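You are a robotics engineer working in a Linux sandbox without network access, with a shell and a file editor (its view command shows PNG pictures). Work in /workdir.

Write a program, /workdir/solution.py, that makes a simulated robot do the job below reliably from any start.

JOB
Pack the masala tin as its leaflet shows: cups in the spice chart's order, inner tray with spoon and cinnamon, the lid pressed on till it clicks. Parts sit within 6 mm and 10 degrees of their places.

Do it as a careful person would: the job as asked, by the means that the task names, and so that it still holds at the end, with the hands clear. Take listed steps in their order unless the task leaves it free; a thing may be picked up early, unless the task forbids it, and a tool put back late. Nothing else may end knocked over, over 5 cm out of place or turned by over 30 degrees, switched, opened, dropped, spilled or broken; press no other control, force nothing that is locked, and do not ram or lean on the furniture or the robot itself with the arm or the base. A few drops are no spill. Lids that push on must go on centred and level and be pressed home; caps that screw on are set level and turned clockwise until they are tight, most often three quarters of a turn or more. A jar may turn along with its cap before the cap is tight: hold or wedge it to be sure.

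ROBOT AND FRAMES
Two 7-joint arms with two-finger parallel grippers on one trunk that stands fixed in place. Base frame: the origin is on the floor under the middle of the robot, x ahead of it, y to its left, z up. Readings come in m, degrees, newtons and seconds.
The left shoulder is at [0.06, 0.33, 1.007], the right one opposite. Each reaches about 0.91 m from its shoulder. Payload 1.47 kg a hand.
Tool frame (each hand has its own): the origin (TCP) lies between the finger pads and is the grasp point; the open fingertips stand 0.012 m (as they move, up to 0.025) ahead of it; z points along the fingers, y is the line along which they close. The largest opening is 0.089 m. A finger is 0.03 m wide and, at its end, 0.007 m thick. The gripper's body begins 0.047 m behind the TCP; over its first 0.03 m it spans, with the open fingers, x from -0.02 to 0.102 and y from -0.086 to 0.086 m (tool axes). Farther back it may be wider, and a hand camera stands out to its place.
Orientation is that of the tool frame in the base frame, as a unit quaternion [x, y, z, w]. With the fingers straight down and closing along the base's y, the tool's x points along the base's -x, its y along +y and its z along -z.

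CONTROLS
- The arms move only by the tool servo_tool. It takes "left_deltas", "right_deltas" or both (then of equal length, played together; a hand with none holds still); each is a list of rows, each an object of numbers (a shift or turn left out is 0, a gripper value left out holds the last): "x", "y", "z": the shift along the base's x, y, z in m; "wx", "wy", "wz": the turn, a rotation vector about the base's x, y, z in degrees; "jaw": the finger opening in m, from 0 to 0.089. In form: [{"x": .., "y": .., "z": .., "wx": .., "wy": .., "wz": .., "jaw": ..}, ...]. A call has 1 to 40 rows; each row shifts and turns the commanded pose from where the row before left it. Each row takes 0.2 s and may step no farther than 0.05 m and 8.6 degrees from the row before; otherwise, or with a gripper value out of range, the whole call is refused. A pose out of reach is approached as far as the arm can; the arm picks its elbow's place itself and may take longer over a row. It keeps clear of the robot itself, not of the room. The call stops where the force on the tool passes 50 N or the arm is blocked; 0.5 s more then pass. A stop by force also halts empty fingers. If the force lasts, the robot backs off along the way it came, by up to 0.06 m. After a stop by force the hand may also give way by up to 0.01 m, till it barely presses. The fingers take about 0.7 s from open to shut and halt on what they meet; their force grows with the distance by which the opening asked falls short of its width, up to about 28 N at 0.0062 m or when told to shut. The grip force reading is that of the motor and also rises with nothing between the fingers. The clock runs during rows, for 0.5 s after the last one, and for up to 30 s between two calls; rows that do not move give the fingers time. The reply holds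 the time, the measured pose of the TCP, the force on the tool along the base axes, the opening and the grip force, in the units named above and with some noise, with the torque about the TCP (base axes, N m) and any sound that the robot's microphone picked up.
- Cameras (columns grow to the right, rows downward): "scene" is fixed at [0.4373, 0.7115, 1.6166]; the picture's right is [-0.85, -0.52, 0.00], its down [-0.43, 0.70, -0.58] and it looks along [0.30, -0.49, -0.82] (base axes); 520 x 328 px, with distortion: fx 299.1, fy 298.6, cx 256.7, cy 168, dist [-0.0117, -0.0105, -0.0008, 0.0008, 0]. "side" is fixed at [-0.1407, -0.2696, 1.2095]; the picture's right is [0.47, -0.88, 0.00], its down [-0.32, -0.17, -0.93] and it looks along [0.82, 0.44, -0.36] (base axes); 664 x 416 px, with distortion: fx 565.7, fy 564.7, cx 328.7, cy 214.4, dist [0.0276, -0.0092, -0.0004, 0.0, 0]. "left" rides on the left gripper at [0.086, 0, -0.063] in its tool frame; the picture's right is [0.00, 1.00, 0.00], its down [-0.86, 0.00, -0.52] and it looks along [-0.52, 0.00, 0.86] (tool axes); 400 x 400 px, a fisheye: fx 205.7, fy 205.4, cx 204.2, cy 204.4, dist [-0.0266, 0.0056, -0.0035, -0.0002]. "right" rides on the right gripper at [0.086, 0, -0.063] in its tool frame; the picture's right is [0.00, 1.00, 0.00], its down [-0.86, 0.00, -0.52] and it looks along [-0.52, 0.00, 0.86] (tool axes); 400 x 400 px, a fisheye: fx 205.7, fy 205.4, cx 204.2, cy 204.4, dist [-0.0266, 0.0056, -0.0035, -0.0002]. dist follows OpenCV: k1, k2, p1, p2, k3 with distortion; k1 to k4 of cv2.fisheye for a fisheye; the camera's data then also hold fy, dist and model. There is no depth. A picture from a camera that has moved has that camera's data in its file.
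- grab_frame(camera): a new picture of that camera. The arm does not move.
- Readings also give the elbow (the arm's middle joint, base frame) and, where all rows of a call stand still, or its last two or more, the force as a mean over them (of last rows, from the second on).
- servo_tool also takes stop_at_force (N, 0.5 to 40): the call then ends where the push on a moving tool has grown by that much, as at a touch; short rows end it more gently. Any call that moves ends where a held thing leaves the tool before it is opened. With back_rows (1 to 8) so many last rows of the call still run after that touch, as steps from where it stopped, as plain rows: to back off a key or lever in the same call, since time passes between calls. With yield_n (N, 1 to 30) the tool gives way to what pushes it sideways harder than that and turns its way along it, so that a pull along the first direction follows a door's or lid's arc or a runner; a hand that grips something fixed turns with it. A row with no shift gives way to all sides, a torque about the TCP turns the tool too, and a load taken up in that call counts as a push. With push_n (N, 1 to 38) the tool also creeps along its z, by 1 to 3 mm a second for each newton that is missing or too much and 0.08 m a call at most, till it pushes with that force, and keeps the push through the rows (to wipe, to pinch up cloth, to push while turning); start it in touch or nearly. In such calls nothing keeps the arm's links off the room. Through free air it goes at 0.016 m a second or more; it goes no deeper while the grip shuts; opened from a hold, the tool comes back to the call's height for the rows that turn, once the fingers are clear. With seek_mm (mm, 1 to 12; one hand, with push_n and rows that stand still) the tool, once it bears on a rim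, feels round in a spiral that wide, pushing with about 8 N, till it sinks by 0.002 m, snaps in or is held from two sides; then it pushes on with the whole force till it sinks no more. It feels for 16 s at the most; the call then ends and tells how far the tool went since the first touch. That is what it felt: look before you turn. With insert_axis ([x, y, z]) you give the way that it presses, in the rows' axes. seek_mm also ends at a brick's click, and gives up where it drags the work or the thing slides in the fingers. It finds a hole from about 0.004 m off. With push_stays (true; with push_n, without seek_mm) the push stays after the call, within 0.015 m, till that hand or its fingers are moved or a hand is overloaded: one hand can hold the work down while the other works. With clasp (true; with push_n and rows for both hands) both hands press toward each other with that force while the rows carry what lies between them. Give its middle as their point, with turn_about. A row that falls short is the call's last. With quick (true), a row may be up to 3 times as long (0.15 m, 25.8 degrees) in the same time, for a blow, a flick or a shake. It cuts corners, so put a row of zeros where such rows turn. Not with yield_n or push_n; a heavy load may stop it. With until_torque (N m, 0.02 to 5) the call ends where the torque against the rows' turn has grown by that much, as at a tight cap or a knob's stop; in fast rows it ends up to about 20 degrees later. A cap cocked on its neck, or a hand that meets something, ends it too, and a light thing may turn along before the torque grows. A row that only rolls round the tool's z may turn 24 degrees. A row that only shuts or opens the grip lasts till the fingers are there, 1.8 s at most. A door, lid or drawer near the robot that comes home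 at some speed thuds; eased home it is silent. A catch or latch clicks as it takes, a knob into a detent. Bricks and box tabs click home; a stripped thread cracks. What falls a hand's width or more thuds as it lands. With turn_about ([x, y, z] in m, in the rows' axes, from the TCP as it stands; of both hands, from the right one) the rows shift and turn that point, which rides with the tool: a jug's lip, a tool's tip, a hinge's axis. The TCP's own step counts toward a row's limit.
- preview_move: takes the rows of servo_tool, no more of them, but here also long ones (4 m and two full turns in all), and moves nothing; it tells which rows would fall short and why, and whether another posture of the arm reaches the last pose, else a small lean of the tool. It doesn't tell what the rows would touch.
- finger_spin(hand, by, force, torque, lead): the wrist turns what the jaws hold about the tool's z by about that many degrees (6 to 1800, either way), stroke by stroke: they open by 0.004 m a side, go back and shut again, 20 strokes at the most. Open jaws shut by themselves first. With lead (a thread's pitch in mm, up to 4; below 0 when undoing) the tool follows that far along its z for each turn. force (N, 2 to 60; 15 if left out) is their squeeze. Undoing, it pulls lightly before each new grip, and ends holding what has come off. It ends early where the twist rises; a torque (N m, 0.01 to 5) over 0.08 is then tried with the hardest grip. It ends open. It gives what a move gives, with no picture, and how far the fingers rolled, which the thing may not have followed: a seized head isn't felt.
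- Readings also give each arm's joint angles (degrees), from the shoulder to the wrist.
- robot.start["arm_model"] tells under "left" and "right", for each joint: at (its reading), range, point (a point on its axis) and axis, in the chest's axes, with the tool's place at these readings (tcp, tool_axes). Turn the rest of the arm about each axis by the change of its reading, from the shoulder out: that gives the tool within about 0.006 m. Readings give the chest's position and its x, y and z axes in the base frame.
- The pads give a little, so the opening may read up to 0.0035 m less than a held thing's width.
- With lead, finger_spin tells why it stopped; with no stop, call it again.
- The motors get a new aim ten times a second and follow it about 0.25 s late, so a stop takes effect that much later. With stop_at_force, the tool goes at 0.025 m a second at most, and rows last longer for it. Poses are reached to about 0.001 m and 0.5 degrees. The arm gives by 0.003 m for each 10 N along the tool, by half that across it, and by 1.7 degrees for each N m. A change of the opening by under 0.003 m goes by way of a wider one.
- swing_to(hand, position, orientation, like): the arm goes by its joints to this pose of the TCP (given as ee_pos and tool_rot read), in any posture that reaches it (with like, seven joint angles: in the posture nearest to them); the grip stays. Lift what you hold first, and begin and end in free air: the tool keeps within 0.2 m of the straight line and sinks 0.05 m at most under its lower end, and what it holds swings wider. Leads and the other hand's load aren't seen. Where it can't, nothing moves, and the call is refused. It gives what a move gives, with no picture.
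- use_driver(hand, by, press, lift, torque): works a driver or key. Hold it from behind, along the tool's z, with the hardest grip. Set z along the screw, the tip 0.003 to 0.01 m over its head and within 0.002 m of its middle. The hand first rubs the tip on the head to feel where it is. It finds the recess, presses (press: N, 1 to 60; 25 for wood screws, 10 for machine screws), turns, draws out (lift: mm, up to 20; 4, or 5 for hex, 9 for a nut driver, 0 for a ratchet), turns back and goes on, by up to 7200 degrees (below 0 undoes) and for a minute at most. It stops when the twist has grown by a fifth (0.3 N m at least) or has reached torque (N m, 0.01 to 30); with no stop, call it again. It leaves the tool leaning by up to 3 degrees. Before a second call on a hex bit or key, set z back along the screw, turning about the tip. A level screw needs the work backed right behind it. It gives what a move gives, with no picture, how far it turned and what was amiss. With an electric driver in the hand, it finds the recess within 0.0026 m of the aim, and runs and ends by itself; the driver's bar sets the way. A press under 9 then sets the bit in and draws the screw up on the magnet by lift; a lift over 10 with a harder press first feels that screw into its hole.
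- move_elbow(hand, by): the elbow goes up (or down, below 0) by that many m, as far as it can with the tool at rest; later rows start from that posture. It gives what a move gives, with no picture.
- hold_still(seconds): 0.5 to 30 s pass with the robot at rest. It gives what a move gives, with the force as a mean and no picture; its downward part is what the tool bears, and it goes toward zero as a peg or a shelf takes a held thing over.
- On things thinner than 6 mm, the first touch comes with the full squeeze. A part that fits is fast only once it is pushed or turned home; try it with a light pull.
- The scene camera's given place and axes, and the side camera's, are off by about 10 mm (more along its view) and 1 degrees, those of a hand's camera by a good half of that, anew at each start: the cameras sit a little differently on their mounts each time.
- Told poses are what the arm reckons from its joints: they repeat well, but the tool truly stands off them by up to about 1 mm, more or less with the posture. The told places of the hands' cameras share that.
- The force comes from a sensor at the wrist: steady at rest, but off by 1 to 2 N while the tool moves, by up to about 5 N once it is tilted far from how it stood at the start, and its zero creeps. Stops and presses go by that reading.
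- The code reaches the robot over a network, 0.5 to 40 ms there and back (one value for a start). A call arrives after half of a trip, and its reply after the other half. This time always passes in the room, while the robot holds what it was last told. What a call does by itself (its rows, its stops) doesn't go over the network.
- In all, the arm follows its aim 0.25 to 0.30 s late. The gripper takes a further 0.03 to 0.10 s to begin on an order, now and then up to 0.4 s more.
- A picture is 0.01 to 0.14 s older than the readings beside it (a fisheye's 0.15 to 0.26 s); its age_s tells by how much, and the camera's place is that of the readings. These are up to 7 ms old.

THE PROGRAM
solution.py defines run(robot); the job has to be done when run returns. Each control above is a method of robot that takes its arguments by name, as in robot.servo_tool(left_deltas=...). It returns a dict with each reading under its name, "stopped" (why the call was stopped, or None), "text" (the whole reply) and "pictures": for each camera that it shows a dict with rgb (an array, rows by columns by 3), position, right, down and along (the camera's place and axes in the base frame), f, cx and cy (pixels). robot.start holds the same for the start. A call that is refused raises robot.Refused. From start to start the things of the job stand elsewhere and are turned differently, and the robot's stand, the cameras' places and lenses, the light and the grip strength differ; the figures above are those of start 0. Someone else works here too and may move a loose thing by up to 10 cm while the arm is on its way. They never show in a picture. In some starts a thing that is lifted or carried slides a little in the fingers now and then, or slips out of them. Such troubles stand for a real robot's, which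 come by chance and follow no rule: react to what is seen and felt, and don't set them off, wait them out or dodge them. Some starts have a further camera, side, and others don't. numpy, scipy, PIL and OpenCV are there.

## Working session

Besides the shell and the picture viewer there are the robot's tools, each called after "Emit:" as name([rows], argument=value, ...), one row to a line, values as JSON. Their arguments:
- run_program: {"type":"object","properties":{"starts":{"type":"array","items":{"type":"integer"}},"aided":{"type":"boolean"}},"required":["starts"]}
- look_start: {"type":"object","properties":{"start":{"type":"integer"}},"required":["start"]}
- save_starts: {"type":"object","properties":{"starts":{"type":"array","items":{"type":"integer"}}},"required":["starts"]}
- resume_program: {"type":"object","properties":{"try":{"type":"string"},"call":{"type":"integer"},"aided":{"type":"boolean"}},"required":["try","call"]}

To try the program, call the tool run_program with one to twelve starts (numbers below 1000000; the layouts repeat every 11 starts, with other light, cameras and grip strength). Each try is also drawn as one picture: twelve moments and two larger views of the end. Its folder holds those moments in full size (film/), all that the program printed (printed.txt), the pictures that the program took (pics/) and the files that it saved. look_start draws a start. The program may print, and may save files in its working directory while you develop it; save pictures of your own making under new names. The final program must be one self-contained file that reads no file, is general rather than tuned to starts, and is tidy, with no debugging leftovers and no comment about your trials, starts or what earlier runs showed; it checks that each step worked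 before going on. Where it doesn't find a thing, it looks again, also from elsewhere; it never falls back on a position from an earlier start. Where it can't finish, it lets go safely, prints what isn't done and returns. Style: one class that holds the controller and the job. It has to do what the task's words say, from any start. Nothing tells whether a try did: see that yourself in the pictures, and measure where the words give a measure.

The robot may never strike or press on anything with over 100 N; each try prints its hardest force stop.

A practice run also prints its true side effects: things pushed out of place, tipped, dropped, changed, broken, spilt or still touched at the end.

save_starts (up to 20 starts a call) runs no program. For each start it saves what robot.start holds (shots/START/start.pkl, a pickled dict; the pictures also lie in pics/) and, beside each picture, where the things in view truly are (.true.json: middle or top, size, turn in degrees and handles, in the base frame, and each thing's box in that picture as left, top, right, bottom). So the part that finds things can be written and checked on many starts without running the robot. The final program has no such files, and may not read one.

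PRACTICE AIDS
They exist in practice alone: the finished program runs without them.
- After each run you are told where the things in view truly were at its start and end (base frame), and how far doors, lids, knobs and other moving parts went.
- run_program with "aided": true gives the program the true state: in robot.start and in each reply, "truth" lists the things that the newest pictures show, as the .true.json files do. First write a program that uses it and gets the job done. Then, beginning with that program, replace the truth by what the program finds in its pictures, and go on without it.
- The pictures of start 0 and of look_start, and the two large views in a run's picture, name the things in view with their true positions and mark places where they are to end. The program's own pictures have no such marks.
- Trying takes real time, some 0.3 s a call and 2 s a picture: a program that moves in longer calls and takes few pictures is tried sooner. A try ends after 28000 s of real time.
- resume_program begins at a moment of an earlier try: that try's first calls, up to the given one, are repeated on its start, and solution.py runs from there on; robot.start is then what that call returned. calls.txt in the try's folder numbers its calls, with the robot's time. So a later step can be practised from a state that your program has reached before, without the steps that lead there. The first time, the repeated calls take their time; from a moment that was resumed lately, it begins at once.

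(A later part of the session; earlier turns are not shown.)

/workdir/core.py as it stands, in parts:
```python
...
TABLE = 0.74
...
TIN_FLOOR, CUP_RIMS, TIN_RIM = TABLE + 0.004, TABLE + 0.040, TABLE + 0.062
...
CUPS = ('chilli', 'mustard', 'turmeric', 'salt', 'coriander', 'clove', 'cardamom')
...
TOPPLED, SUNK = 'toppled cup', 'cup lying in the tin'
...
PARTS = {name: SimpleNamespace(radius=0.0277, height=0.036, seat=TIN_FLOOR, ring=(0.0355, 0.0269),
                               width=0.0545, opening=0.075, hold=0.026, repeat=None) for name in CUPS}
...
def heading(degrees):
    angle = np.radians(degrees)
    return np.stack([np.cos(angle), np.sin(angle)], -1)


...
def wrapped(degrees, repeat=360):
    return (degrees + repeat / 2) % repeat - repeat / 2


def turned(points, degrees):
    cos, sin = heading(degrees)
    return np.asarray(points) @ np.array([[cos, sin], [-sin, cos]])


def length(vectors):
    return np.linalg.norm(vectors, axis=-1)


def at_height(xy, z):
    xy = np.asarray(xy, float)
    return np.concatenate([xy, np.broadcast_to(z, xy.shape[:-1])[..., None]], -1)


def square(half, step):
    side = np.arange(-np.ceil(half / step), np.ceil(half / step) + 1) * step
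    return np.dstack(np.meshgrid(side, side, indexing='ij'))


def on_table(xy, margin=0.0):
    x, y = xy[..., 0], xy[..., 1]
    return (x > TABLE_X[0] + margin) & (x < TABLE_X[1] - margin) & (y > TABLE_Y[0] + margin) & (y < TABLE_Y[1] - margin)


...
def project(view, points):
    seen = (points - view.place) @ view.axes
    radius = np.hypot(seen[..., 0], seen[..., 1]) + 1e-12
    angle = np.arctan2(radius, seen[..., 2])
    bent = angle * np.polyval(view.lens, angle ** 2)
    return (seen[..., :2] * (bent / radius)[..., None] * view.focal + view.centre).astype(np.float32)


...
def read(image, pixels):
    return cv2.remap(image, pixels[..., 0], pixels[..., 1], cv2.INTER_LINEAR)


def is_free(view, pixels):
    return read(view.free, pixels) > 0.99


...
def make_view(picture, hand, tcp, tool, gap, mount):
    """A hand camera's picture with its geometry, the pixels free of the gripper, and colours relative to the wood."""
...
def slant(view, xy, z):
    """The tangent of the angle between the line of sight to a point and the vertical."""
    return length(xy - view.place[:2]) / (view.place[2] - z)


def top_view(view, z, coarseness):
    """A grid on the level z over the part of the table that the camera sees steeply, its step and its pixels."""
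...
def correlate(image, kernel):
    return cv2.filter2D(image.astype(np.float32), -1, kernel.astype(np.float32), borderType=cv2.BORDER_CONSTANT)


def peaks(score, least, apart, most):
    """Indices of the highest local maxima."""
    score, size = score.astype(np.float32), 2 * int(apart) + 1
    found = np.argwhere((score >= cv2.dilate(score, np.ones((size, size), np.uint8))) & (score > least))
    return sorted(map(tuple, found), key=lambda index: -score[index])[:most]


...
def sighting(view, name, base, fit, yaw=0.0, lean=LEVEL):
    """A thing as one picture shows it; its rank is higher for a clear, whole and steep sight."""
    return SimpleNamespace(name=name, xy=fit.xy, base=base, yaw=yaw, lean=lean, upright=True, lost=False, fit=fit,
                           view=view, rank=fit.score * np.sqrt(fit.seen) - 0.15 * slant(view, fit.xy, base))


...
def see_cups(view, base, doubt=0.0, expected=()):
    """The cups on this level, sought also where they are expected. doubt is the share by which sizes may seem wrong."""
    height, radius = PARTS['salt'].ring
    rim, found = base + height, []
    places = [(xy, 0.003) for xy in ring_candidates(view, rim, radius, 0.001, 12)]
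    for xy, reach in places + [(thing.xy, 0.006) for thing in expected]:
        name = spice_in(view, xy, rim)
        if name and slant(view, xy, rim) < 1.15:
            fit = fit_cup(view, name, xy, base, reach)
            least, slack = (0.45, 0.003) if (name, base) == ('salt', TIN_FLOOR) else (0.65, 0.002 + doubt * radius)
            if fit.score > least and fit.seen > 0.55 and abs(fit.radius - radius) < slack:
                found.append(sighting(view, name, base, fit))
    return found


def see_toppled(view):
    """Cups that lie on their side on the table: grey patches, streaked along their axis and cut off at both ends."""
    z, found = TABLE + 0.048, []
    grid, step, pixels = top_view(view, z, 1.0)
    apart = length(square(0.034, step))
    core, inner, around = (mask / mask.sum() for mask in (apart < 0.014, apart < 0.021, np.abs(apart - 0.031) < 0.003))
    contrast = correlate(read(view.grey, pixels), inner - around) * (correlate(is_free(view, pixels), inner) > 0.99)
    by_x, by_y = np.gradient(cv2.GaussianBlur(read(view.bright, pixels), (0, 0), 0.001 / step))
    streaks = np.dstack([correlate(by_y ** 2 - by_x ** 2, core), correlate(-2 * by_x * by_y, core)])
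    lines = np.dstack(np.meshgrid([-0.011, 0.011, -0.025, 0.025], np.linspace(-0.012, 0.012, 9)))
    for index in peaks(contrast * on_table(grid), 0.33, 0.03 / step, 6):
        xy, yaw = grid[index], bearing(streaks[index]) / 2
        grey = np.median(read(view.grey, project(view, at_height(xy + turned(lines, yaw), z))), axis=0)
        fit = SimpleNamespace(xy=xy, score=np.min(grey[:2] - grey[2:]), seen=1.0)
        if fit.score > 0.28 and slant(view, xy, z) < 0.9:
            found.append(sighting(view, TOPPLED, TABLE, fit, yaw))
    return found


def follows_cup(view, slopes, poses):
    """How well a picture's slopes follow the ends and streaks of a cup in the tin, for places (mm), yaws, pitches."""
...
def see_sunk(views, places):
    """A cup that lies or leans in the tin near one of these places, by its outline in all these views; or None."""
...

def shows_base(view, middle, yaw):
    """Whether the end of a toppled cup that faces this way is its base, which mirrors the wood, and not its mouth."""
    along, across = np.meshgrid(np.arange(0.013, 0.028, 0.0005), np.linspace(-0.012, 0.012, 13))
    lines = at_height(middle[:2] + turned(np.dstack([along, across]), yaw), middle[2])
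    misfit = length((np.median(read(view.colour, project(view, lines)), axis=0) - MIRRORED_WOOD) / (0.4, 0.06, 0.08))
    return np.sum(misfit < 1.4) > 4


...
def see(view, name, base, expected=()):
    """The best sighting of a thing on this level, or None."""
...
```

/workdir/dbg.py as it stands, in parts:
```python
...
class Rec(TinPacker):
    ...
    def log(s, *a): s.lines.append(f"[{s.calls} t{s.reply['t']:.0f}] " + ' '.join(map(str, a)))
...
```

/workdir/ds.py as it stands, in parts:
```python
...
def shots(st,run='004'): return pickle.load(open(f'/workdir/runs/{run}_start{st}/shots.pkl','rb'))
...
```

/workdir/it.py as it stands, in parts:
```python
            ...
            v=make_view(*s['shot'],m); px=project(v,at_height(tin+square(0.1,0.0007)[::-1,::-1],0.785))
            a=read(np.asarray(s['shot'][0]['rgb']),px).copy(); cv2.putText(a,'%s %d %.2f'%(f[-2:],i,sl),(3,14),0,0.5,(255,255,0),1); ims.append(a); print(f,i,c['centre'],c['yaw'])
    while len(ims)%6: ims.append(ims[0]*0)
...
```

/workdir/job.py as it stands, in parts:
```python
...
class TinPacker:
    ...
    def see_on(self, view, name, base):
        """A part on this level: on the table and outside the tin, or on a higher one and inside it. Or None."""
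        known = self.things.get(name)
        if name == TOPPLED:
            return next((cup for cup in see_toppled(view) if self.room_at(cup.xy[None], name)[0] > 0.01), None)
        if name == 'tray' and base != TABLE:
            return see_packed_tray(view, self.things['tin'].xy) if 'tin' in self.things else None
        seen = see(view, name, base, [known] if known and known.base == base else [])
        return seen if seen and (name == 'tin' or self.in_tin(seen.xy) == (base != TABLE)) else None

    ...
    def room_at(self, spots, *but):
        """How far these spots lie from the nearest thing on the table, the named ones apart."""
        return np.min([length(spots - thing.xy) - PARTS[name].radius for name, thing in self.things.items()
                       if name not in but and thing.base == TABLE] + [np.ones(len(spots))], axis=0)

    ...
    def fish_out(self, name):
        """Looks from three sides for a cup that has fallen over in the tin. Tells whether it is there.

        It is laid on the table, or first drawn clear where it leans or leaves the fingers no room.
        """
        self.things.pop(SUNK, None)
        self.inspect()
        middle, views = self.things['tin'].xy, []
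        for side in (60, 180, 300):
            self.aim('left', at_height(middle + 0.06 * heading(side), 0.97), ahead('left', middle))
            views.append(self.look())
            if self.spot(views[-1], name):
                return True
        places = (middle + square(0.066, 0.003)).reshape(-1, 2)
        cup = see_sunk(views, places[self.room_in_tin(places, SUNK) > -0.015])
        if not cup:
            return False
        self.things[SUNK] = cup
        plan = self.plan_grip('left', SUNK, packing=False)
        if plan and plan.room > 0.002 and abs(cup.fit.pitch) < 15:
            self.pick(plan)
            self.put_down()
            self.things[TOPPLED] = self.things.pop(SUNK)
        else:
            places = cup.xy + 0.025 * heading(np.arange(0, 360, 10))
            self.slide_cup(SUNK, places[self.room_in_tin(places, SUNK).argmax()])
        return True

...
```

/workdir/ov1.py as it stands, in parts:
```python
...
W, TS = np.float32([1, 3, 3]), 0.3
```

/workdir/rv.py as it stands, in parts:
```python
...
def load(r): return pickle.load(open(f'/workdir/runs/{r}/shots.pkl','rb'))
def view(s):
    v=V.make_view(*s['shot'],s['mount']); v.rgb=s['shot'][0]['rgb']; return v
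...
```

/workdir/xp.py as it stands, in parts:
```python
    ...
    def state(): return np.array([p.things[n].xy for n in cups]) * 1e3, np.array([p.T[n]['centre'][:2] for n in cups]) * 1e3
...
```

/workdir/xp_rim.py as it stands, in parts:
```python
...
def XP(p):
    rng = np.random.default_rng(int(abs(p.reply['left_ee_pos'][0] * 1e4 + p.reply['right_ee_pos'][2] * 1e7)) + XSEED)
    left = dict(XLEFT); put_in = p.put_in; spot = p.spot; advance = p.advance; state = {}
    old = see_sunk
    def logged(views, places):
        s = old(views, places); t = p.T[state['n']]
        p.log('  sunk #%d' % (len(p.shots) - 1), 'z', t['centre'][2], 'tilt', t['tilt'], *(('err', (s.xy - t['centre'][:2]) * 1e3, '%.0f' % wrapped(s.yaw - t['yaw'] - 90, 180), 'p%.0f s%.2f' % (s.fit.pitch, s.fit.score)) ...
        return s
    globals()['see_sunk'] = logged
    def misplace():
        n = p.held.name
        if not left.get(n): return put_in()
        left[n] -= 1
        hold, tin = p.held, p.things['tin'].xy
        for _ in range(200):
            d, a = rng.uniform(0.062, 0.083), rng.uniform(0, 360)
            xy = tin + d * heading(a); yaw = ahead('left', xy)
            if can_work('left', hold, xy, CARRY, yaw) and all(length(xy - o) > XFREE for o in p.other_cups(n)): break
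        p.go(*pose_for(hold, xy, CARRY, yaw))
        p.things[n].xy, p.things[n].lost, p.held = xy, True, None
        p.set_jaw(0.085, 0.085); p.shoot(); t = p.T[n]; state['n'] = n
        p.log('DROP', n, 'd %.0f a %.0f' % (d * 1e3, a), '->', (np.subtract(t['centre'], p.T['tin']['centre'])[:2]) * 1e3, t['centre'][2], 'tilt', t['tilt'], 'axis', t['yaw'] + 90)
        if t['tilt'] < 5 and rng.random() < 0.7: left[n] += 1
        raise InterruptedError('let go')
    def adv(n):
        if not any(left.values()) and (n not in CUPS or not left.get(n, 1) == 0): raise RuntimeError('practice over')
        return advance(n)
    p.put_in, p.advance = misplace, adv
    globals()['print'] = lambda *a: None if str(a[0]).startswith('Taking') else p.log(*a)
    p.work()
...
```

```bash
cd /workdir && cat > tp2.py <<'E'
import sys,pickle,time
src=open('core.py').read()
exec(src)
D=pickle.load(open('toppled.pkl','rb'))
def fc(view, slopes, poses, base, soft=0.03):
    radius, half, steps = 0.0265, 0.0175, np.linspace(-1, 1, 12)
    lines = [np.c_[np.full(12, end), radius * heading(90 + 80 * steps)] for end in (-half, half)]
    lines += [np.c_[0.8 * half * steps, [radius * heading(angle)] * 12] for angle in np.linspace(8, 172, 7)]
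    pitch = heading(poses[:, 3])
    middles = np.c_[poses[:, :2] / 1000, base + np.abs(pitch) @ [radius, half]]
    axes = np.c_[heading(poses[:, 2]) * pitch[:, :1], pitch[:, 1]]
    across = np.cross(view.place - middles, axes)
    across /= length(across)[:, None]
    frames = np.stack([axes, across, np.cross(axes, across)], 1)
    pixels = project(view, middles[:, None, None] + np.array(lines) @ frames[:, None])
    slope = read(slopes, pixels.reshape(len(poses), -1, 2)).reshape(pixels.shape) @ [1, 1j]
    angle = np.angle(slope * (np.gradient(pixels, axis=2) @ [1, -1j]))
    match = np.mean(-np.cos(2 * angle) * np.abs(slope) ** 2 / (np.abs(slope) ** 2 + soft ** 2), -1)
    return (match[:, :2].min(1) + match[:, :2].mean(1) + match[:, 2:].mean(1)) / 3
def slopes_of(view): return np.dstack(np.gradient(cv2.GaussianBlur(view.bright, (0, 0), 1.0))[::-1]) * view.free[..., None]
def local(view,sl,xy,reach):
    places=(xy+square(reach,0.003)).reshape(-1,2)
    un=lambda p:-fc(view,sl,np.c_[np.atleast_2d(p),np.zeros(len(np.atleast_2d(p)))],TABLE).squeeze()
    poses=np.array([[*q,y] for q in 1000*places for y in range(0,180,12)])
    fits=[minimize(un,s,method='Nelder-Mead',options={'initial_simplex':s+3*np.eye(4,3,-1),'xatol':0.2,'fatol':1e-3}) for s in poses[np.argsort(un(poses))[:3]]]
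    b=min(fits,key=lambda f:f.fun); return b.x[:2]/1000,b.x[2],-b.fun
if __name__=='__main__':
    R=[]
    rng=np.random.default_rng(0)
    for d in D:
        v=make_view(*d['shot'],d['mount']); c=np.array(d['t']['centre']); ax=d['t']['yaw']+90
        px=project(v,(c+at_height(0.03*heading(np.arange(0,360,30)),0.0))[None]); fr=is_free(v,px).mean()
        if fr<0.95: continue
        old=[s for s in see_toppled(v) if length(s.xy-c[:2])<0.03]
        xy,yaw,s=local(v,slopes_of(v),c[:2]+rng.uniform(-0.012,0.012,2),0.021)
        R.append((d['run'],d['i'],d['slant'],*((length(old[0].xy-c[:2])*1e3,abs(wrapped(old[0].yaw-ax,180))) if old else (np.nan,np.nan)),length(xy-c[:2])*1e3,abs(wrapped(yaw-ax,180)),s))
    A=np.array([r[2:] for r in R]); print(len(A))
    for lo,hi in ((0,0.4),(0.4,0.7),(0.7,1.0)):
        B=A[(A[:,0]>=lo)&(A[:,0]<hi)]
        print(lo,hi,len(B),'old found',np.isfinite(B[:,1]).mean().round(2),'err',np.nanpercentile(B[:,1],[50,90,100]).round(1),np.nanpercentile(B[:,2],[50,90,100]).round(0),'| new',np.percentile(B[:,3],[50,90,100]).round(1),np.percentile(B[:,4],[50,90,100]).round(0),'score',np.percentile(B[:,5],[0,10,50]).round(2))
    for r in R:
        if r[5]>4 or r[6]>8 or r[7]<0.4: print(r[0],r[1],np.round(r[2:],2))
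E
python3 tp2.py 2>&1 | tail -50
```

```text
030_start12076 1 [0.72 6.09 5.74 4.03 1.67 0.56]
030_start12076 2 [0.18 2.55 1.24 7.05 1.81 0.53]
030_start12076 22 [ 0.94   nan   nan 13.02  6.81  0.45]
030_start12076 23 [0.22 1.91 1.26 6.46 5.26 0.54]
030_start12076 32 [0.03 6.76 2.05 5.56 0.56 0.54]
030_start12076 36 [0.08 4.13 0.29 9.44 1.19 0.57]
032_start0 11 [0.1  2.38 2.52 4.67 2.97 0.58]
032_start0 37 [0.28 0.79 6.64 9.63 5.48 0.58]
032_start0 56 [0.09 1.84 1.67 9.32 3.26 0.52]
032_start0 66 [0.63 1.65 6.87 4.73 1.89 0.51]
032_start0 84 [ 0.23 10.22  2.83 12.11  6.98  0.47]
032_start0 96 [0.52 8.85 2.66 7.52 5.4  0.49]
032_start0 116 [ 0.3  10.22  0.32  1.24  4.76  0.39]
032_start17 59 [0.29 0.29 4.02 6.98 3.86 0.5 ]
032_start17 68 [0.21 9.54 0.42 5.19 2.38 0.45]
032_start17 71 [0.42 4.53 2.21 6.23 0.6  0.55]
032_start17 72 [0.52 3.57 4.36 4.01 2.6  0.63]
032_start17 94 [ 0.3  12.5   2.26  4.76  3.3   0.43]
032_start23 31 [0.12 2.47 3.08 4.75 1.66 0.51]
032_start23 36 [0.1  2.49 2.07 6.69 2.06 0.48]
032_start23 38 [ 0.34  1.19 88.39  6.2   3.16  0.61]
032_start23 57 [0.28 2.04 2.57 5.93 1.24 0.59]
032_start23 68 [ 0.65  6.57 43.29  4.89  5.87  0.52]
032_start23 69 [ 0.81  8.24 78.18  5.03  6.64  0.55]
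032_start23 70 [ 0.71  7.61 10.12  2.5   9.77  0.63]
032_start23 92 [0.21 7.51 1.16 6.44 3.11 0.49]
032_start23 93 [0.38 2.95 1.34 7.08 5.29 0.5 ]
032_start23 97 [0.5  2.5  4.04 4.45 5.02 0.57]
032_start23 100 [0.81 8.51 3.26 5.23 0.94 0.55]
032_start23 115 [0.22 8.31 2.35 5.31 4.82 0.47]
032_start23 116 [0.29 9.15 2.32 5.6  5.65 0.46]
032_start4 13 [0.79 5.3  4.03 6.76 6.24 0.54]
032_start4 43 [ 0.61  5.67 84.74  4.32  1.66  0.55]
032_start4 44 [ 0.79  5.99 82.32  3.34  8.21  0.58]
032_start4 47 [ 0.76  8.55 71.72  5.44  9.58  0.48]
032_start4 48 [0.94  nan  nan 4.92 8.9  0.56]
032_start4 61 [ 0.12  1.35  1.8   8.16 10.6   0.46]
052_start0 16 [0.26 2.68 4.63 4.07 1.52 0.64]
052_start0 17 [ 0.49  6.01 83.33 12.42  5.32  0.47]
052_start0 21 [0.9   nan  nan 7.55 1.32 0.37]
052_start0 53 [ 0.02  3.82  3.68 10.14  0.52  0.57]
052_start0 107 [0.07 3.56 6.52 8.15 6.4  0.53]
052_start0 142 [0.05 3.32 3.5  7.87 2.08 0.59]
052_start0 144 [0.03 4.33 2.95 6.17 1.25 0.58]
052_start0 164 [0.03 4.04 3.69 6.7  3.81 0.58]
053_start0 59 [ 0.02 14.97  0.99  6.91  1.12  0.5 ]
053_start0 61 [ 0.05 16.55  1.88  6.84  0.76  0.51]
053_start4 104 [ 0.25 11.13  0.43  4.36  2.4   0.47]
053_start4 162 [0.25 1.98 8.4  9.17 6.45 0.55]
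053_start8 54 [ 0.29  8.71 25.09  4.6  24.56  0.48]
```

```bash
cd /workdir && python3 tp2.py 2>&1 | head -4; cat > tp3.py <<'E'
exec(open('tp2.py').read().split("if __name__")[0])
ims=[]
for d in D[::5]:
    v=make_view(*d['shot'],d['mount']); c=np.array(d['t']['centre']); ax=d['t']['yaw']+90
    px=project(v,(c+at_height(0.03*heading(np.arange(0,360,30)),0.0))[None]); fr=is_free(v,px).mean()
    if fr<0.95 or len(ims)>=32: continue
    g=turned(square(0.05,0.0005),ax)
    a=read(np.asarray(d['shot'][0]['rgb']),project(v,at_height(c[:2]+g,c[2]))).copy()
    cv2.putText(a,'%s %d %.2f'%(d['run'][-3:],d['i'],d['slant']),(3,14),0,0.45,(255,255,0),1); ims.append(a)
while len(ims)%8: ims.append(ims[0]*0)
cv2.imwrite('v/a.png',np.vstack([np.hstack(ims[k:k+8]) for k in range(0,len(ims),8)])[...,::-1])
E
python3 tp3.py
```

```text
180
0 0.4 100 old found 0.97 err [ 3.6 10.2 16.5] [ 3.  9. 89.] | new [ 2.3  7.2 12.1] [ 2.  6. 25.] score [0.37 0.46 0.56]
0.4 0.7 52 old found 1.0 err [ 4.9  8.6 13. ] [ 4. 63. 88.] | new [ 2.7  4.9 12.4] [ 2.  5. 12.] score [0.43 0.49 0.56]
0.7 1.0 28 old found 0.68 err [ 7.6  9.4 15.9] [10. 79. 85.] | new [ 2.5  5.8 13. ] [ 2.  8. 10.] score [0.37 0.45 0.56]
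```

View /workdir/v/a.png

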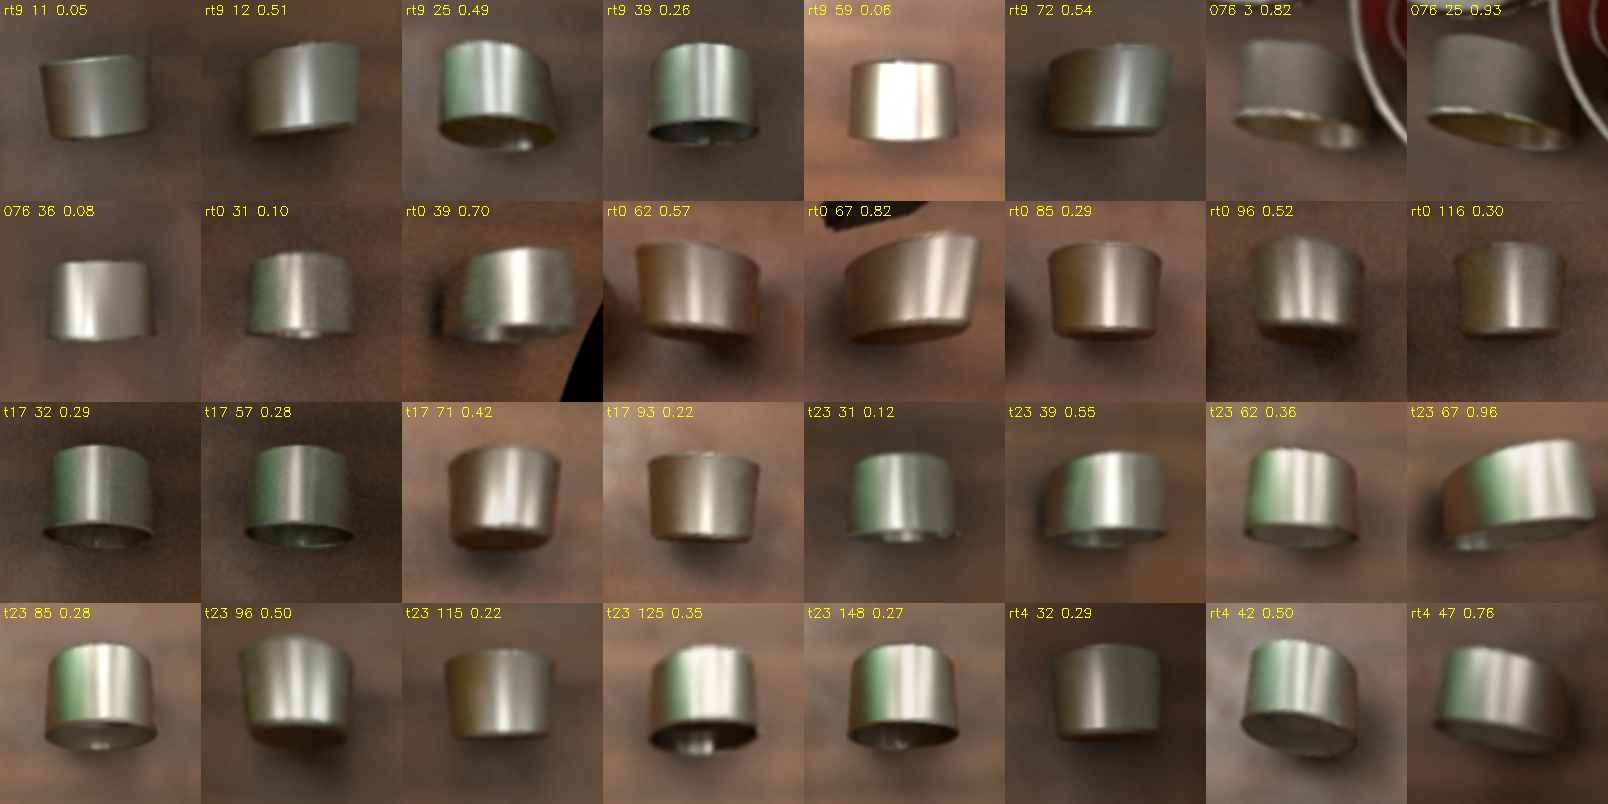

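```bash
cd /workdir && cp core.py core_v10.py && cp job.py job_v10.py && cat > tp4.py <<'E'
exec(open('tp2.py').read().split("if __name__")[0])
import glob
def cands(view,least):
    z=TABLE+0.048
    grid, step, pixels = top_view(view, z, 1.0)
    apart = length(square(0.034, step))
    inner, around = (mask / mask.sum() for mask in (apart < 0.021, np.abs(apart - 0.031) < 0.003))
    contrast = correlate(read(view.grey, pixels), inner - around) * (correlate(is_free(view, pixels), inner) > 0.99)
    return [(grid[i],contrast[i]) for i in peaks(contrast * on_table(grid), least, 0.03 / step, 6) if slant(view,grid[i],z)<0.9]
P=[];N=[];W=[]
rng=np.random.default_rng(1)
t0=time.time()
for d in D:
    v=make_view(*d['shot'],d['mount']); c=np.array(d['t']['centre']); sl=slopes_of(v)
    px=project(v,(c+at_height(0.03*heading(np.arange(0,360,30)),0.0))[None]); fr=is_free(v,px).mean()
    room=lambda xy:min(length(xy-t['centre'][:2])-PARTS[n].radius for n,t in d['T'].items() if n!=d['name'])
    got=False
    for xy,con in cands(v,0.15):
        q,yaw,s=local(v,sl,xy,0.018)
        if length(q-c[:2])<0.02: P.append((con,s,length(q-c[:2])*1e3)); got=True
        elif room(q)>0.01 and length(q-c[:2])>0.05: N.append((con,s,room(q),d['run'],d['i'],q))
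    if not got and fr>0.95 and d['slant']<0.8: print('no candidate',d['run'],d['i'],d['slant'])
    for k in range(2):
        xy=v.place[:2]+rng.uniform(-0.12,0.12,2)
        if on_table(xy) and length(xy-c[:2])>0.07:
            q,yaw,s=local(v,sl,xy,0.018)
            if room(q)>0.01: W.append(s)
print(time.time()-t0)
P=np.array(P); print('true',len(P),'contrast',np.percentile(P[:,0],[0,2,10,50]).round(2),'score',np.percentile(P[:,1],[0,2,10,50]).round(2),'err',np.percentile(P[:,2],[50,90,100]).round(1))
print('false',len(N)); [print(np.round(n[:3],3),n[3:]) for n in sorted(N,key=lambda n:-n[1])[:8]]
print('wood',len(W),np.percentile(W,[50,90,99,100]).round(2))
E
python3 tp4.py
```

```text
221.69945430755615
true 178 contrast [0.42 0.48 0.54 0.73] score [0.36 0.41 0.47 0.56] err [ 2.7  6.5 13.6]
false 93
[0.391 0.338 0.013] ('032_start0', 64, array([ 0.60309123, -0.26107025]))
[0.353 0.334 0.013] ('032_start23', 71, array([ 0.52345795, -0.24397753]))
[0.619 0.331 0.179] ('029_start9', 59, array([ 0.53185536, -0.40396701]))
[0.348 0.307 0.016] ('032_start0', 98, array([ 0.60910238, -0.25755493]))
[0.459 0.302 0.137] ('032_start4', 45, array([ 0.550286  , -0.42641192]))
[0.342 0.302 0.123] ('032_start4', 43, array([ 0.54573376, -0.40997333]))
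[0.414 0.295 0.029] ('032_start0', 65, array([ 0.6071468 , -0.18772788]))
[0.34  0.295 0.012] ('032_start0', 85, array([ 0.60838518, -0.25028527]))
wood 174 [0.15 0.22 0.29 0.35]
```

```bash
cd /workdir && python3 - <<'E'
s=open('core.py').read()
a=s.index('def see_toppled(view):'); b=s.index('def shows_base(')
new='''def follows_cup(view, slopes, base, poses):
    """How well a picture's slopes follow the ends and streaks of a lying cup, for places (mm), yaws and pitches."""
    radius, half, steps = 0.0265, 0.0175, np.linspace(-1, 1, 12)
    lines = [np.c_[np.full(12, end), radius * heading(90 + 80 * steps)] for end in (-half, half)]
    lines += [np.c_[0.8 * half * steps, [radius * heading(angle)] * 12] for angle in np.linspace(8, 172, 7)]
    pitch = heading(poses[:, 3])
    middles = np.c_[poses[:, :2] / 1000, base + np.abs(pitch) @ [radius, half]]
    axes = np.c_[heading(poses[:, 2]) * pitch[:, :1], pitch[:, 1]]
    across = np.cross(view.place - middles, axes)
    across /= length(across)[:, None]
    frames = np.stack([axes, across, np.cross(axes, across)], 1)
    pixels = project(view, middles[:, None, None] + np.array(lines) @ frames[:, None])
    slope = read(slopes, pixels.reshape(len(poses), -1, 2)).reshape(pixels.shape) @ [1, 1j]
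    angle = np.angle(slope * (np.gradient(pixels, axis=2) @ [1, -1j]))
    match = np.mean(-np.cos(2 * angle) * np.abs(slope) ** 2 / (np.abs(slope) ** 2 + 0.03 ** 2), -1)
    return (match[:, :2].min(1) + match[:, :2].mean(1) + match[:, 2:].mean(1)) / 3


def see_lying(views, name, places):
    """A cup that has fallen over near one of these places, by its outline in all these views; or None."""
    base, (pitches, steepest) = PARTS[name].seat, ((-35, 0, 35), 55) if name == SUNK else ((0,), 4)
    slopes = [np.dstack(np.gradient(cv2.GaussianBlur(view.bright, (0, 0), 1.0))[::-1]) * view.free[..., None]
              for view in views]

    def unlikeness(poses):
        return -np.mean([follows_cup(*pair, base, np.atleast_2d(poses)) for pair in zip(views, slopes)], 0).squeeze()

    fits, bounds = [], [(None, None)] * 3 + [(-steepest, steepest)]
    for pitch in pitches:
        poses = np.array([[*xy, yaw, pitch] for xy in 1000 * places for yaw in range(0, 180, 12)])
        fits += [minimize(unlikeness, start, method='Nelder-Mead', bounds=bounds,
                          options={'initial_simplex': start + 3 * np.eye(5, 4, -1), 'xatol': 0.2, 'fatol': 1e-3})
                 for start in poses[np.argsort(unlikeness(poses))[:4]]]
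    best = min(fits, key=lambda fit: fit.fun)
    fit = SimpleNamespace(xy=best.x[:2] / 1000, pitch=best.x[3], score=-best.fun, seen=1.0)
    return sighting(views[0], name, base, fit, best.x[2]) if fit.score > 0.39 else None


def see_toppled(view, expected=()):
    """Cups that lie on their side on the table, sought where they are expected and at grey patches."""
    z = TABLE + 0.048
    grid, step, pixels = top_view(view, z, 1.0)
    apart = length(square(0.034, step))
    inner, around = (mask / mask.sum() for mask in (apart < 0.021, np.abs(apart - 0.031) < 0.003))
    contrast = correlate(read(view.grey, pixels), inner - around) * (correlate(is_free(view, pixels), inner) > 0.99)
    patches = [grid[index] for index in peaks(contrast * on_table(grid), 0.33, 0.03 / step, 6)]
    found = (see_lying([view], TOPPLED, xy + square(0.018, 0.003).reshape(-1, 2))
             for xy in [thing.xy for thing in expected] + patches if slant(view, xy, z) < 0.9)
    return [cup for cup in found if cup]


'''
open('core.py','w').write(s[:a]+new+s[b:])
j=open('job.py').read()
j=j.replace('''        known = self.things.get(name)
        if name == TOPPLED:
            return next((cup for cup in see_toppled(view) if self.room_at(cup.xy[None], name)[0] > 0.01), None)
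''','''        known = self.things.get(name)
        expected = [known] if known and known.base == base else []
        if name == TOPPLED:
            cups = [cup for cup in see_toppled(view, expected) if self.room_at(cup.xy[None], name)[0] > 0.01]
            return max(cups, key=lambda cup: cup.rank, default=None)
''').replace("seen = see(view, name, base, [known] if known and known.base == base else [])","seen = see(view, name, base, expected)").replace("cup = see_sunk(views, places[","cup = see_lying(views, SUNK, places[")
open('job.py','w').write(j)
E
cat > st.py <<'E'
import sys,pickle,glob,time
exec(open('core.py').read())
R=[]
fs=sorted(glob.glob('runs/*/shots.pkl'))
for f in fs:
    try: S=pickle.load(open(f,'rb'))
    except Exception: continue
    if not S or not isinstance(S[0],dict) or 'mount' not in S[0] or not S[-1].get('T'): continue
    m={s['shot'][1]:s['mount'] for s in S}; n=0
    for i,s in enumerate(S):
        T=s['T']
        if s['held'] or 'tin' not in T or 'salt' not in T: continue
        tin=np.array(T['tin']['centre'][:2]); t=T['salt']; place=np.array(s['shot'][0]['position'])
        if length(t['centre'][:2]-tin)>0.09 or length(place[:2]-tin)/(place[2]-0.78)>0.8: continue
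        if 'tray' in T and length(T['tray']['centre'][:2]-tin)<0.12: continue
        if 'lid' in T and length(T['lid']['centre'][:2]-tin)<0.12: continue
        v=make_view(*s['shot'],m[s['shot'][1]])
        c=[c for c in see_cups(v,TIN_FLOOR,expected=[SimpleNamespace(xy=np.array(t['centre'][:2]))]) if c.name=='salt']
        c=max(c,key=lambda c:c.rank,default=None)
        others=sum(length(T[k]['centre'][:2]-tin)<0.08 for k in CUPS if k in T)-1
        R.append((f[5:-10],i,t['tilt'],t['centre'][2],others,s['where'][-2],c and c.fit.score,c and c.fit.radius,c and length(c.xy-t['centre'][:2])))
pickle.dump(R,open('salt.pkl','wb'))
up=[r for r in R if r[2]<8 and r[3]<0.765]
print(len(up),'missed',sum(r[6] is None for r in up))
for o in range(7):
    a=[r[6] for r in up if r[4]==o and r[6]]
    if a: print(o,len(a),np.percentile(a,[0,2,10,50]).round(2))
print([ (r[0],r[1],r[4],r[5],round(r[6],2)) for r in up if r[6] and r[6]<0.62][:20])
print([(r[0],r[1],r[2],round(r[6],2)) for r in R if r[2]>20 and r[6]][:20], sum(r[2]>20 for r in R))
E
time python3 st.py
```

```text
248 missed 5
3 44 [0.54 0.59 0.61 0.69]
4 65 [0.55 0.59 0.65 0.71]
5 46 [0.48 0.5  0.57 0.63]
6 88 [0.47 0.47 0.55 0.67]
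[('008_start2', 38, np.int64(5), 'inspect', np.float64(0.57)), ('009_start0', 24, np.int64(3), 'look', np.float64(0.61)), ('009_start0', 33, np.int64(5), 'look', np.float64(0.61)), ('009_start0', 37, np.int64(6), 'look', np.float64(0.6)), ('009_start0', 45, np.int64(6), 'look', np.float64(0.6)), ('009_start0', 52, np.int64(6), 'look', np.float64(0.54)), ('009_start0', 59, np.int64(6), 'look', np.float64(0.48)), ('009_start0', 66, np.int64(6), 'look', np.float64(0.55)), ('009_start0', 73, np.int64(6), 'look', np.float64(0.54)), ('009_start1', 25, np.int64(3), 'look', np.float64(0.61)), ('009_start3', 45, np.int64(6), 'look', np.float64(0.61)), ('009_start3', 73, np.int64(6), 'look', np.float64(0.6)), ('009_start4', 35, np.int64(5), 'look', np.float64(0.57)), ('009_start4', 39, np.int64(6), 'look', np.float64(0.61)), ('009_start6', 24, np.int64(3), 'look', np.float64(0.6)), ('009_start6', 37, np.int64(6), 'look', np.float64(0.55)), ('014_start0', 34, np.int64(6), 'inspect', np.float64(0.61)), ('014_start9', 33, np.int64(5), 'inspect', np.float64(0.61)), ('014_start9', 36, np.int64(6), 'inspect', np.float64(0.56)), ('018_start23', 30, np.int64(5), 'inspect', np.float64(0.59))]
[('053_start8', 182, 86, np.float64(0.45))] 70
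real	0m49.672s
user	1m11.724s
sys	0m3.884s
```

```bash
cd /workdir && sed -i "s/least, slack = (0.45, 0.003) if/least, slack = (0.52, 0.003) if/" core.py && python3 - <<'E'
s=open('xp_rim.py').read()
s=s.replace('old = see_sunk','old = see_lying').replace('''    def logged(views, places):
        s = old(views, places); t = p.T[state['n']]
''','''    def logged(views, name, places):
        s = old(views, name, places); t = p.T[state['n']] if state else None
        if not t or (name == TOPPLED and not s): return s
''').replace("p.log('  sunk #%d' % (len(p.shots) - 1),","p.log('  sunk' if name == SUNK else '  topp', '#%d' % (len(p.shots) - 1),").replace("globals()['see_sunk']","globals()['see_lying']")
open('xp_rim.py','w').write(s)
E
cat core.py job.py dbg.py xp_rim.py > solution.py && python3 -c "import solution" && awk 'length>120' core.py job.py
```

```text
(no output)
```

Emit:
run_program(starts=[0,8,5], aided=true)

```text
start 0: the program ran to its end; ended at 1125 s after 561 calls; force stops 0; side effects: none; picture: runs/054_start0/film.png
truly, at the start (base frame, m): masala tin middle [0.706, 0.155, 0.771], turned -97.0 degrees; salt cup middle [0.578, -0.148, 0.758], turned -80.0 degrees; turmeric cup middle [0.582, 0.409, 0.758], turned -75.0 degrees; mustard seed cup middle [0.595, 0.323, 0.758], turned -72.0 degrees; chilli powder cup middle [0.613, -0.006, 0.758], turned -87.0 degrees; cardamom cup middle [0.558, 0.54, 0.758], turned -63.0 degrees; clove cup middle [0.573, -0.233, 0.758], turned -73.0 degrees; coriander seed cup middle [0.735, 0.549, 0.758], turned -84.0 degrees; inner tray middle [0.758, 0.388, 0.749], turned -97.0 degrees; spice spoon middle [0.73, -0.221, 0.745], turned -116.0 degrees; cinnamon stick middle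 [0.598, -0.315, 0.746], turned -114.0 degrees; masala tin lid middle [0.772, -0.073, 0.759], turned -91.0 degrees
truly, at the end (base frame, m): masala tin middle [0.706, 0.154, 0.771], turned -97.0 degrees; salt cup middle [0.705, 0.155, 0.762], turned 43.0 degrees; turmeric cup middle [0.763, 0.155, 0.762], turned -63.0 degrees; mustard seed cup middle [0.734, 0.204, 0.762], turned -129.0 degrees; chilli powder cup middle [0.679, 0.207, 0.762], turned -90.0 degrees; cardamom cup middle [0.558, 0.54, 0.758], turned -63.0 degrees; clove cup middle [0.573, -0.233, 0.758], turned -73.0 degrees; coriander seed cup middle [0.735, 0.549, 0.758], turned -84.0 degrees; inner tray middle [0.758, 0.388, 0.749], turned -97.0 degrees; spice spoon middle [0.73, -0.221, 0.745], turned -116.0 degrees; cinnamon stick middle [0.598, -0.315, 0.746], turned -114.0 degrees; masala tin lid middle [0.772, -0.073, 0.759], turned -91.0 degrees

start 8: the program ran to its end; ended at 1593 s after 816 calls; force stops 0; side effects: none; picture: runs/054_start8/film.png
truly, at the start (base frame, m): masala tin middle [0.697, 0.125, 0.771], turned -96.0 degrees; salt cup middle [0.551, -0.108, 0.758], turned -96.0 degrees; turmeric cup middle [0.558, 0.412, 0.758], turned -105.0 degrees; mustard seed cup middle [0.598, 0.275, 0.758], turned -60.0 degrees; chilli powder cup middle [0.596, -0.022, 0.758], turned -87.0 degrees; cardamom cup middle [0.585, 0.52, 0.758], turned -89.0 degrees; clove cup middle [0.561, -0.188, 0.758], turned -80.0 degrees; coriander seed cup middle [0.705, 0.552, 0.758], turned -66.0 degrees; inner tray middle [0.78, 0.333, 0.749], turned -91.0 degrees; spice spoon middle [0.831, -0.236, 0.745], turned -54.0 degrees; cinnamon stick middle [0.689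, -0.297, 0.746], turned -123.0 degrees; masala tin lid middle [0.74, -0.088, 0.759], turned -93.0 degrees
truly, at the end (base frame, m): masala tin middle [0.697, 0.124, 0.771], turned -96.0 degrees; salt cup middle [0.696, 0.125, 0.762], turned -108.0 degrees; turmeric cup middle [0.754, 0.123, 0.762], turned -136.0 degrees; mustard seed cup middle [0.727, 0.174, 0.762], turned -22.0 degrees; chilli powder cup middle [0.669, 0.176, 0.762], turned 128.0 degrees; cardamom cup middle [0.585, 0.52, 0.758], turned -89.0 degrees; clove cup middle [0.561, -0.188, 0.758], turned -80.0 degrees; coriander seed cup middle [0.705, 0.552, 0.758], turned -66.0 degrees; inner tray middle [0.78, 0.333, 0.749], turned -91.0 degrees; spice spoon middle [0.831, -0.236, 0.745], turned -54.0 degrees; cinnamon stick middle [0.689, -0.297, 0.746], turned -123.0 degrees; masala tin lid middle [0.74, -0.088, 0.759], turned -93.0 degrees; masala leaflet middle [0.989, 0.341, 0.873], turned -88.0 degrees

start 5: the program ran to its end; ended at 1429 s after 714 calls; force stops 0; side effects: none; picture: runs/054_start5/film.png
truly, at the start (base frame, m): masala tin middle [0.728, 0.147, 0.771], turned -81.0 degrees; salt cup middle [0.563, -0.144, 0.758], turned -102.0 degrees; turmeric cup middle [0.597, 0.422, 0.758], turned -90.0 degrees; mustard seed cup middle [0.567, 0.228, 0.758], turned -88.0 degrees; chilli powder cup middle [0.593, -0.065, 0.758], turned -89.0 degrees; cardamom cup middle [0.59, 0.556, 0.758], turned -65.0 degrees; clove cup middle [0.577, -0.232, 0.758], turned -89.0 degrees; coriander seed cup middle [0.766, 0.575, 0.758], turned -75.0 degrees; inner tray middle [0.771, 0.376, 0.749], turned -79.0 degrees; spice spoon middle [0.741, -0.218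, 0.745], turned -93.0 degrees; cinnamon stick middle [0.688, -0.329, 0.746], turned -86.0 degrees; masala tin lid middle [0.747, -0.075, 0.759], turned -83.0 degrees
truly, at the end (base frame, m): masala tin middle [0.728, 0.147, 0.771], turned -81.0 degrees; salt cup middle [0.726, 0.147, 0.762], turned -99.0 degrees; turmeric cup middle [0.784, 0.147, 0.762], turned 2.0 degrees; mustard seed cup middle [0.755, 0.199, 0.762], turned -19.0 degrees; chilli powder cup middle [0.697, 0.197, 0.762], turned -151.0 degrees; cardamom cup middle [0.59, 0.556, 0.758], turned -65.0 degrees; clove cup middle [0.577, -0.232, 0.758], turned -89.0 degrees; coriander seed cup middle [0.766, 0.575, 0.758], turned -75.0 degrees; inner tray middle [0.771, 0.376, 0.749], turned -79.0 degrees; spice spoon middle [0.741, -0.218, 0.745], turned -93.0 degrees; cinnamon stick middle [0.688, -0.329, 0.746], turned -86.0 degrees; masala tin lid middle [0.747, -0.075, 0.759], turned -83.0 degrees
```

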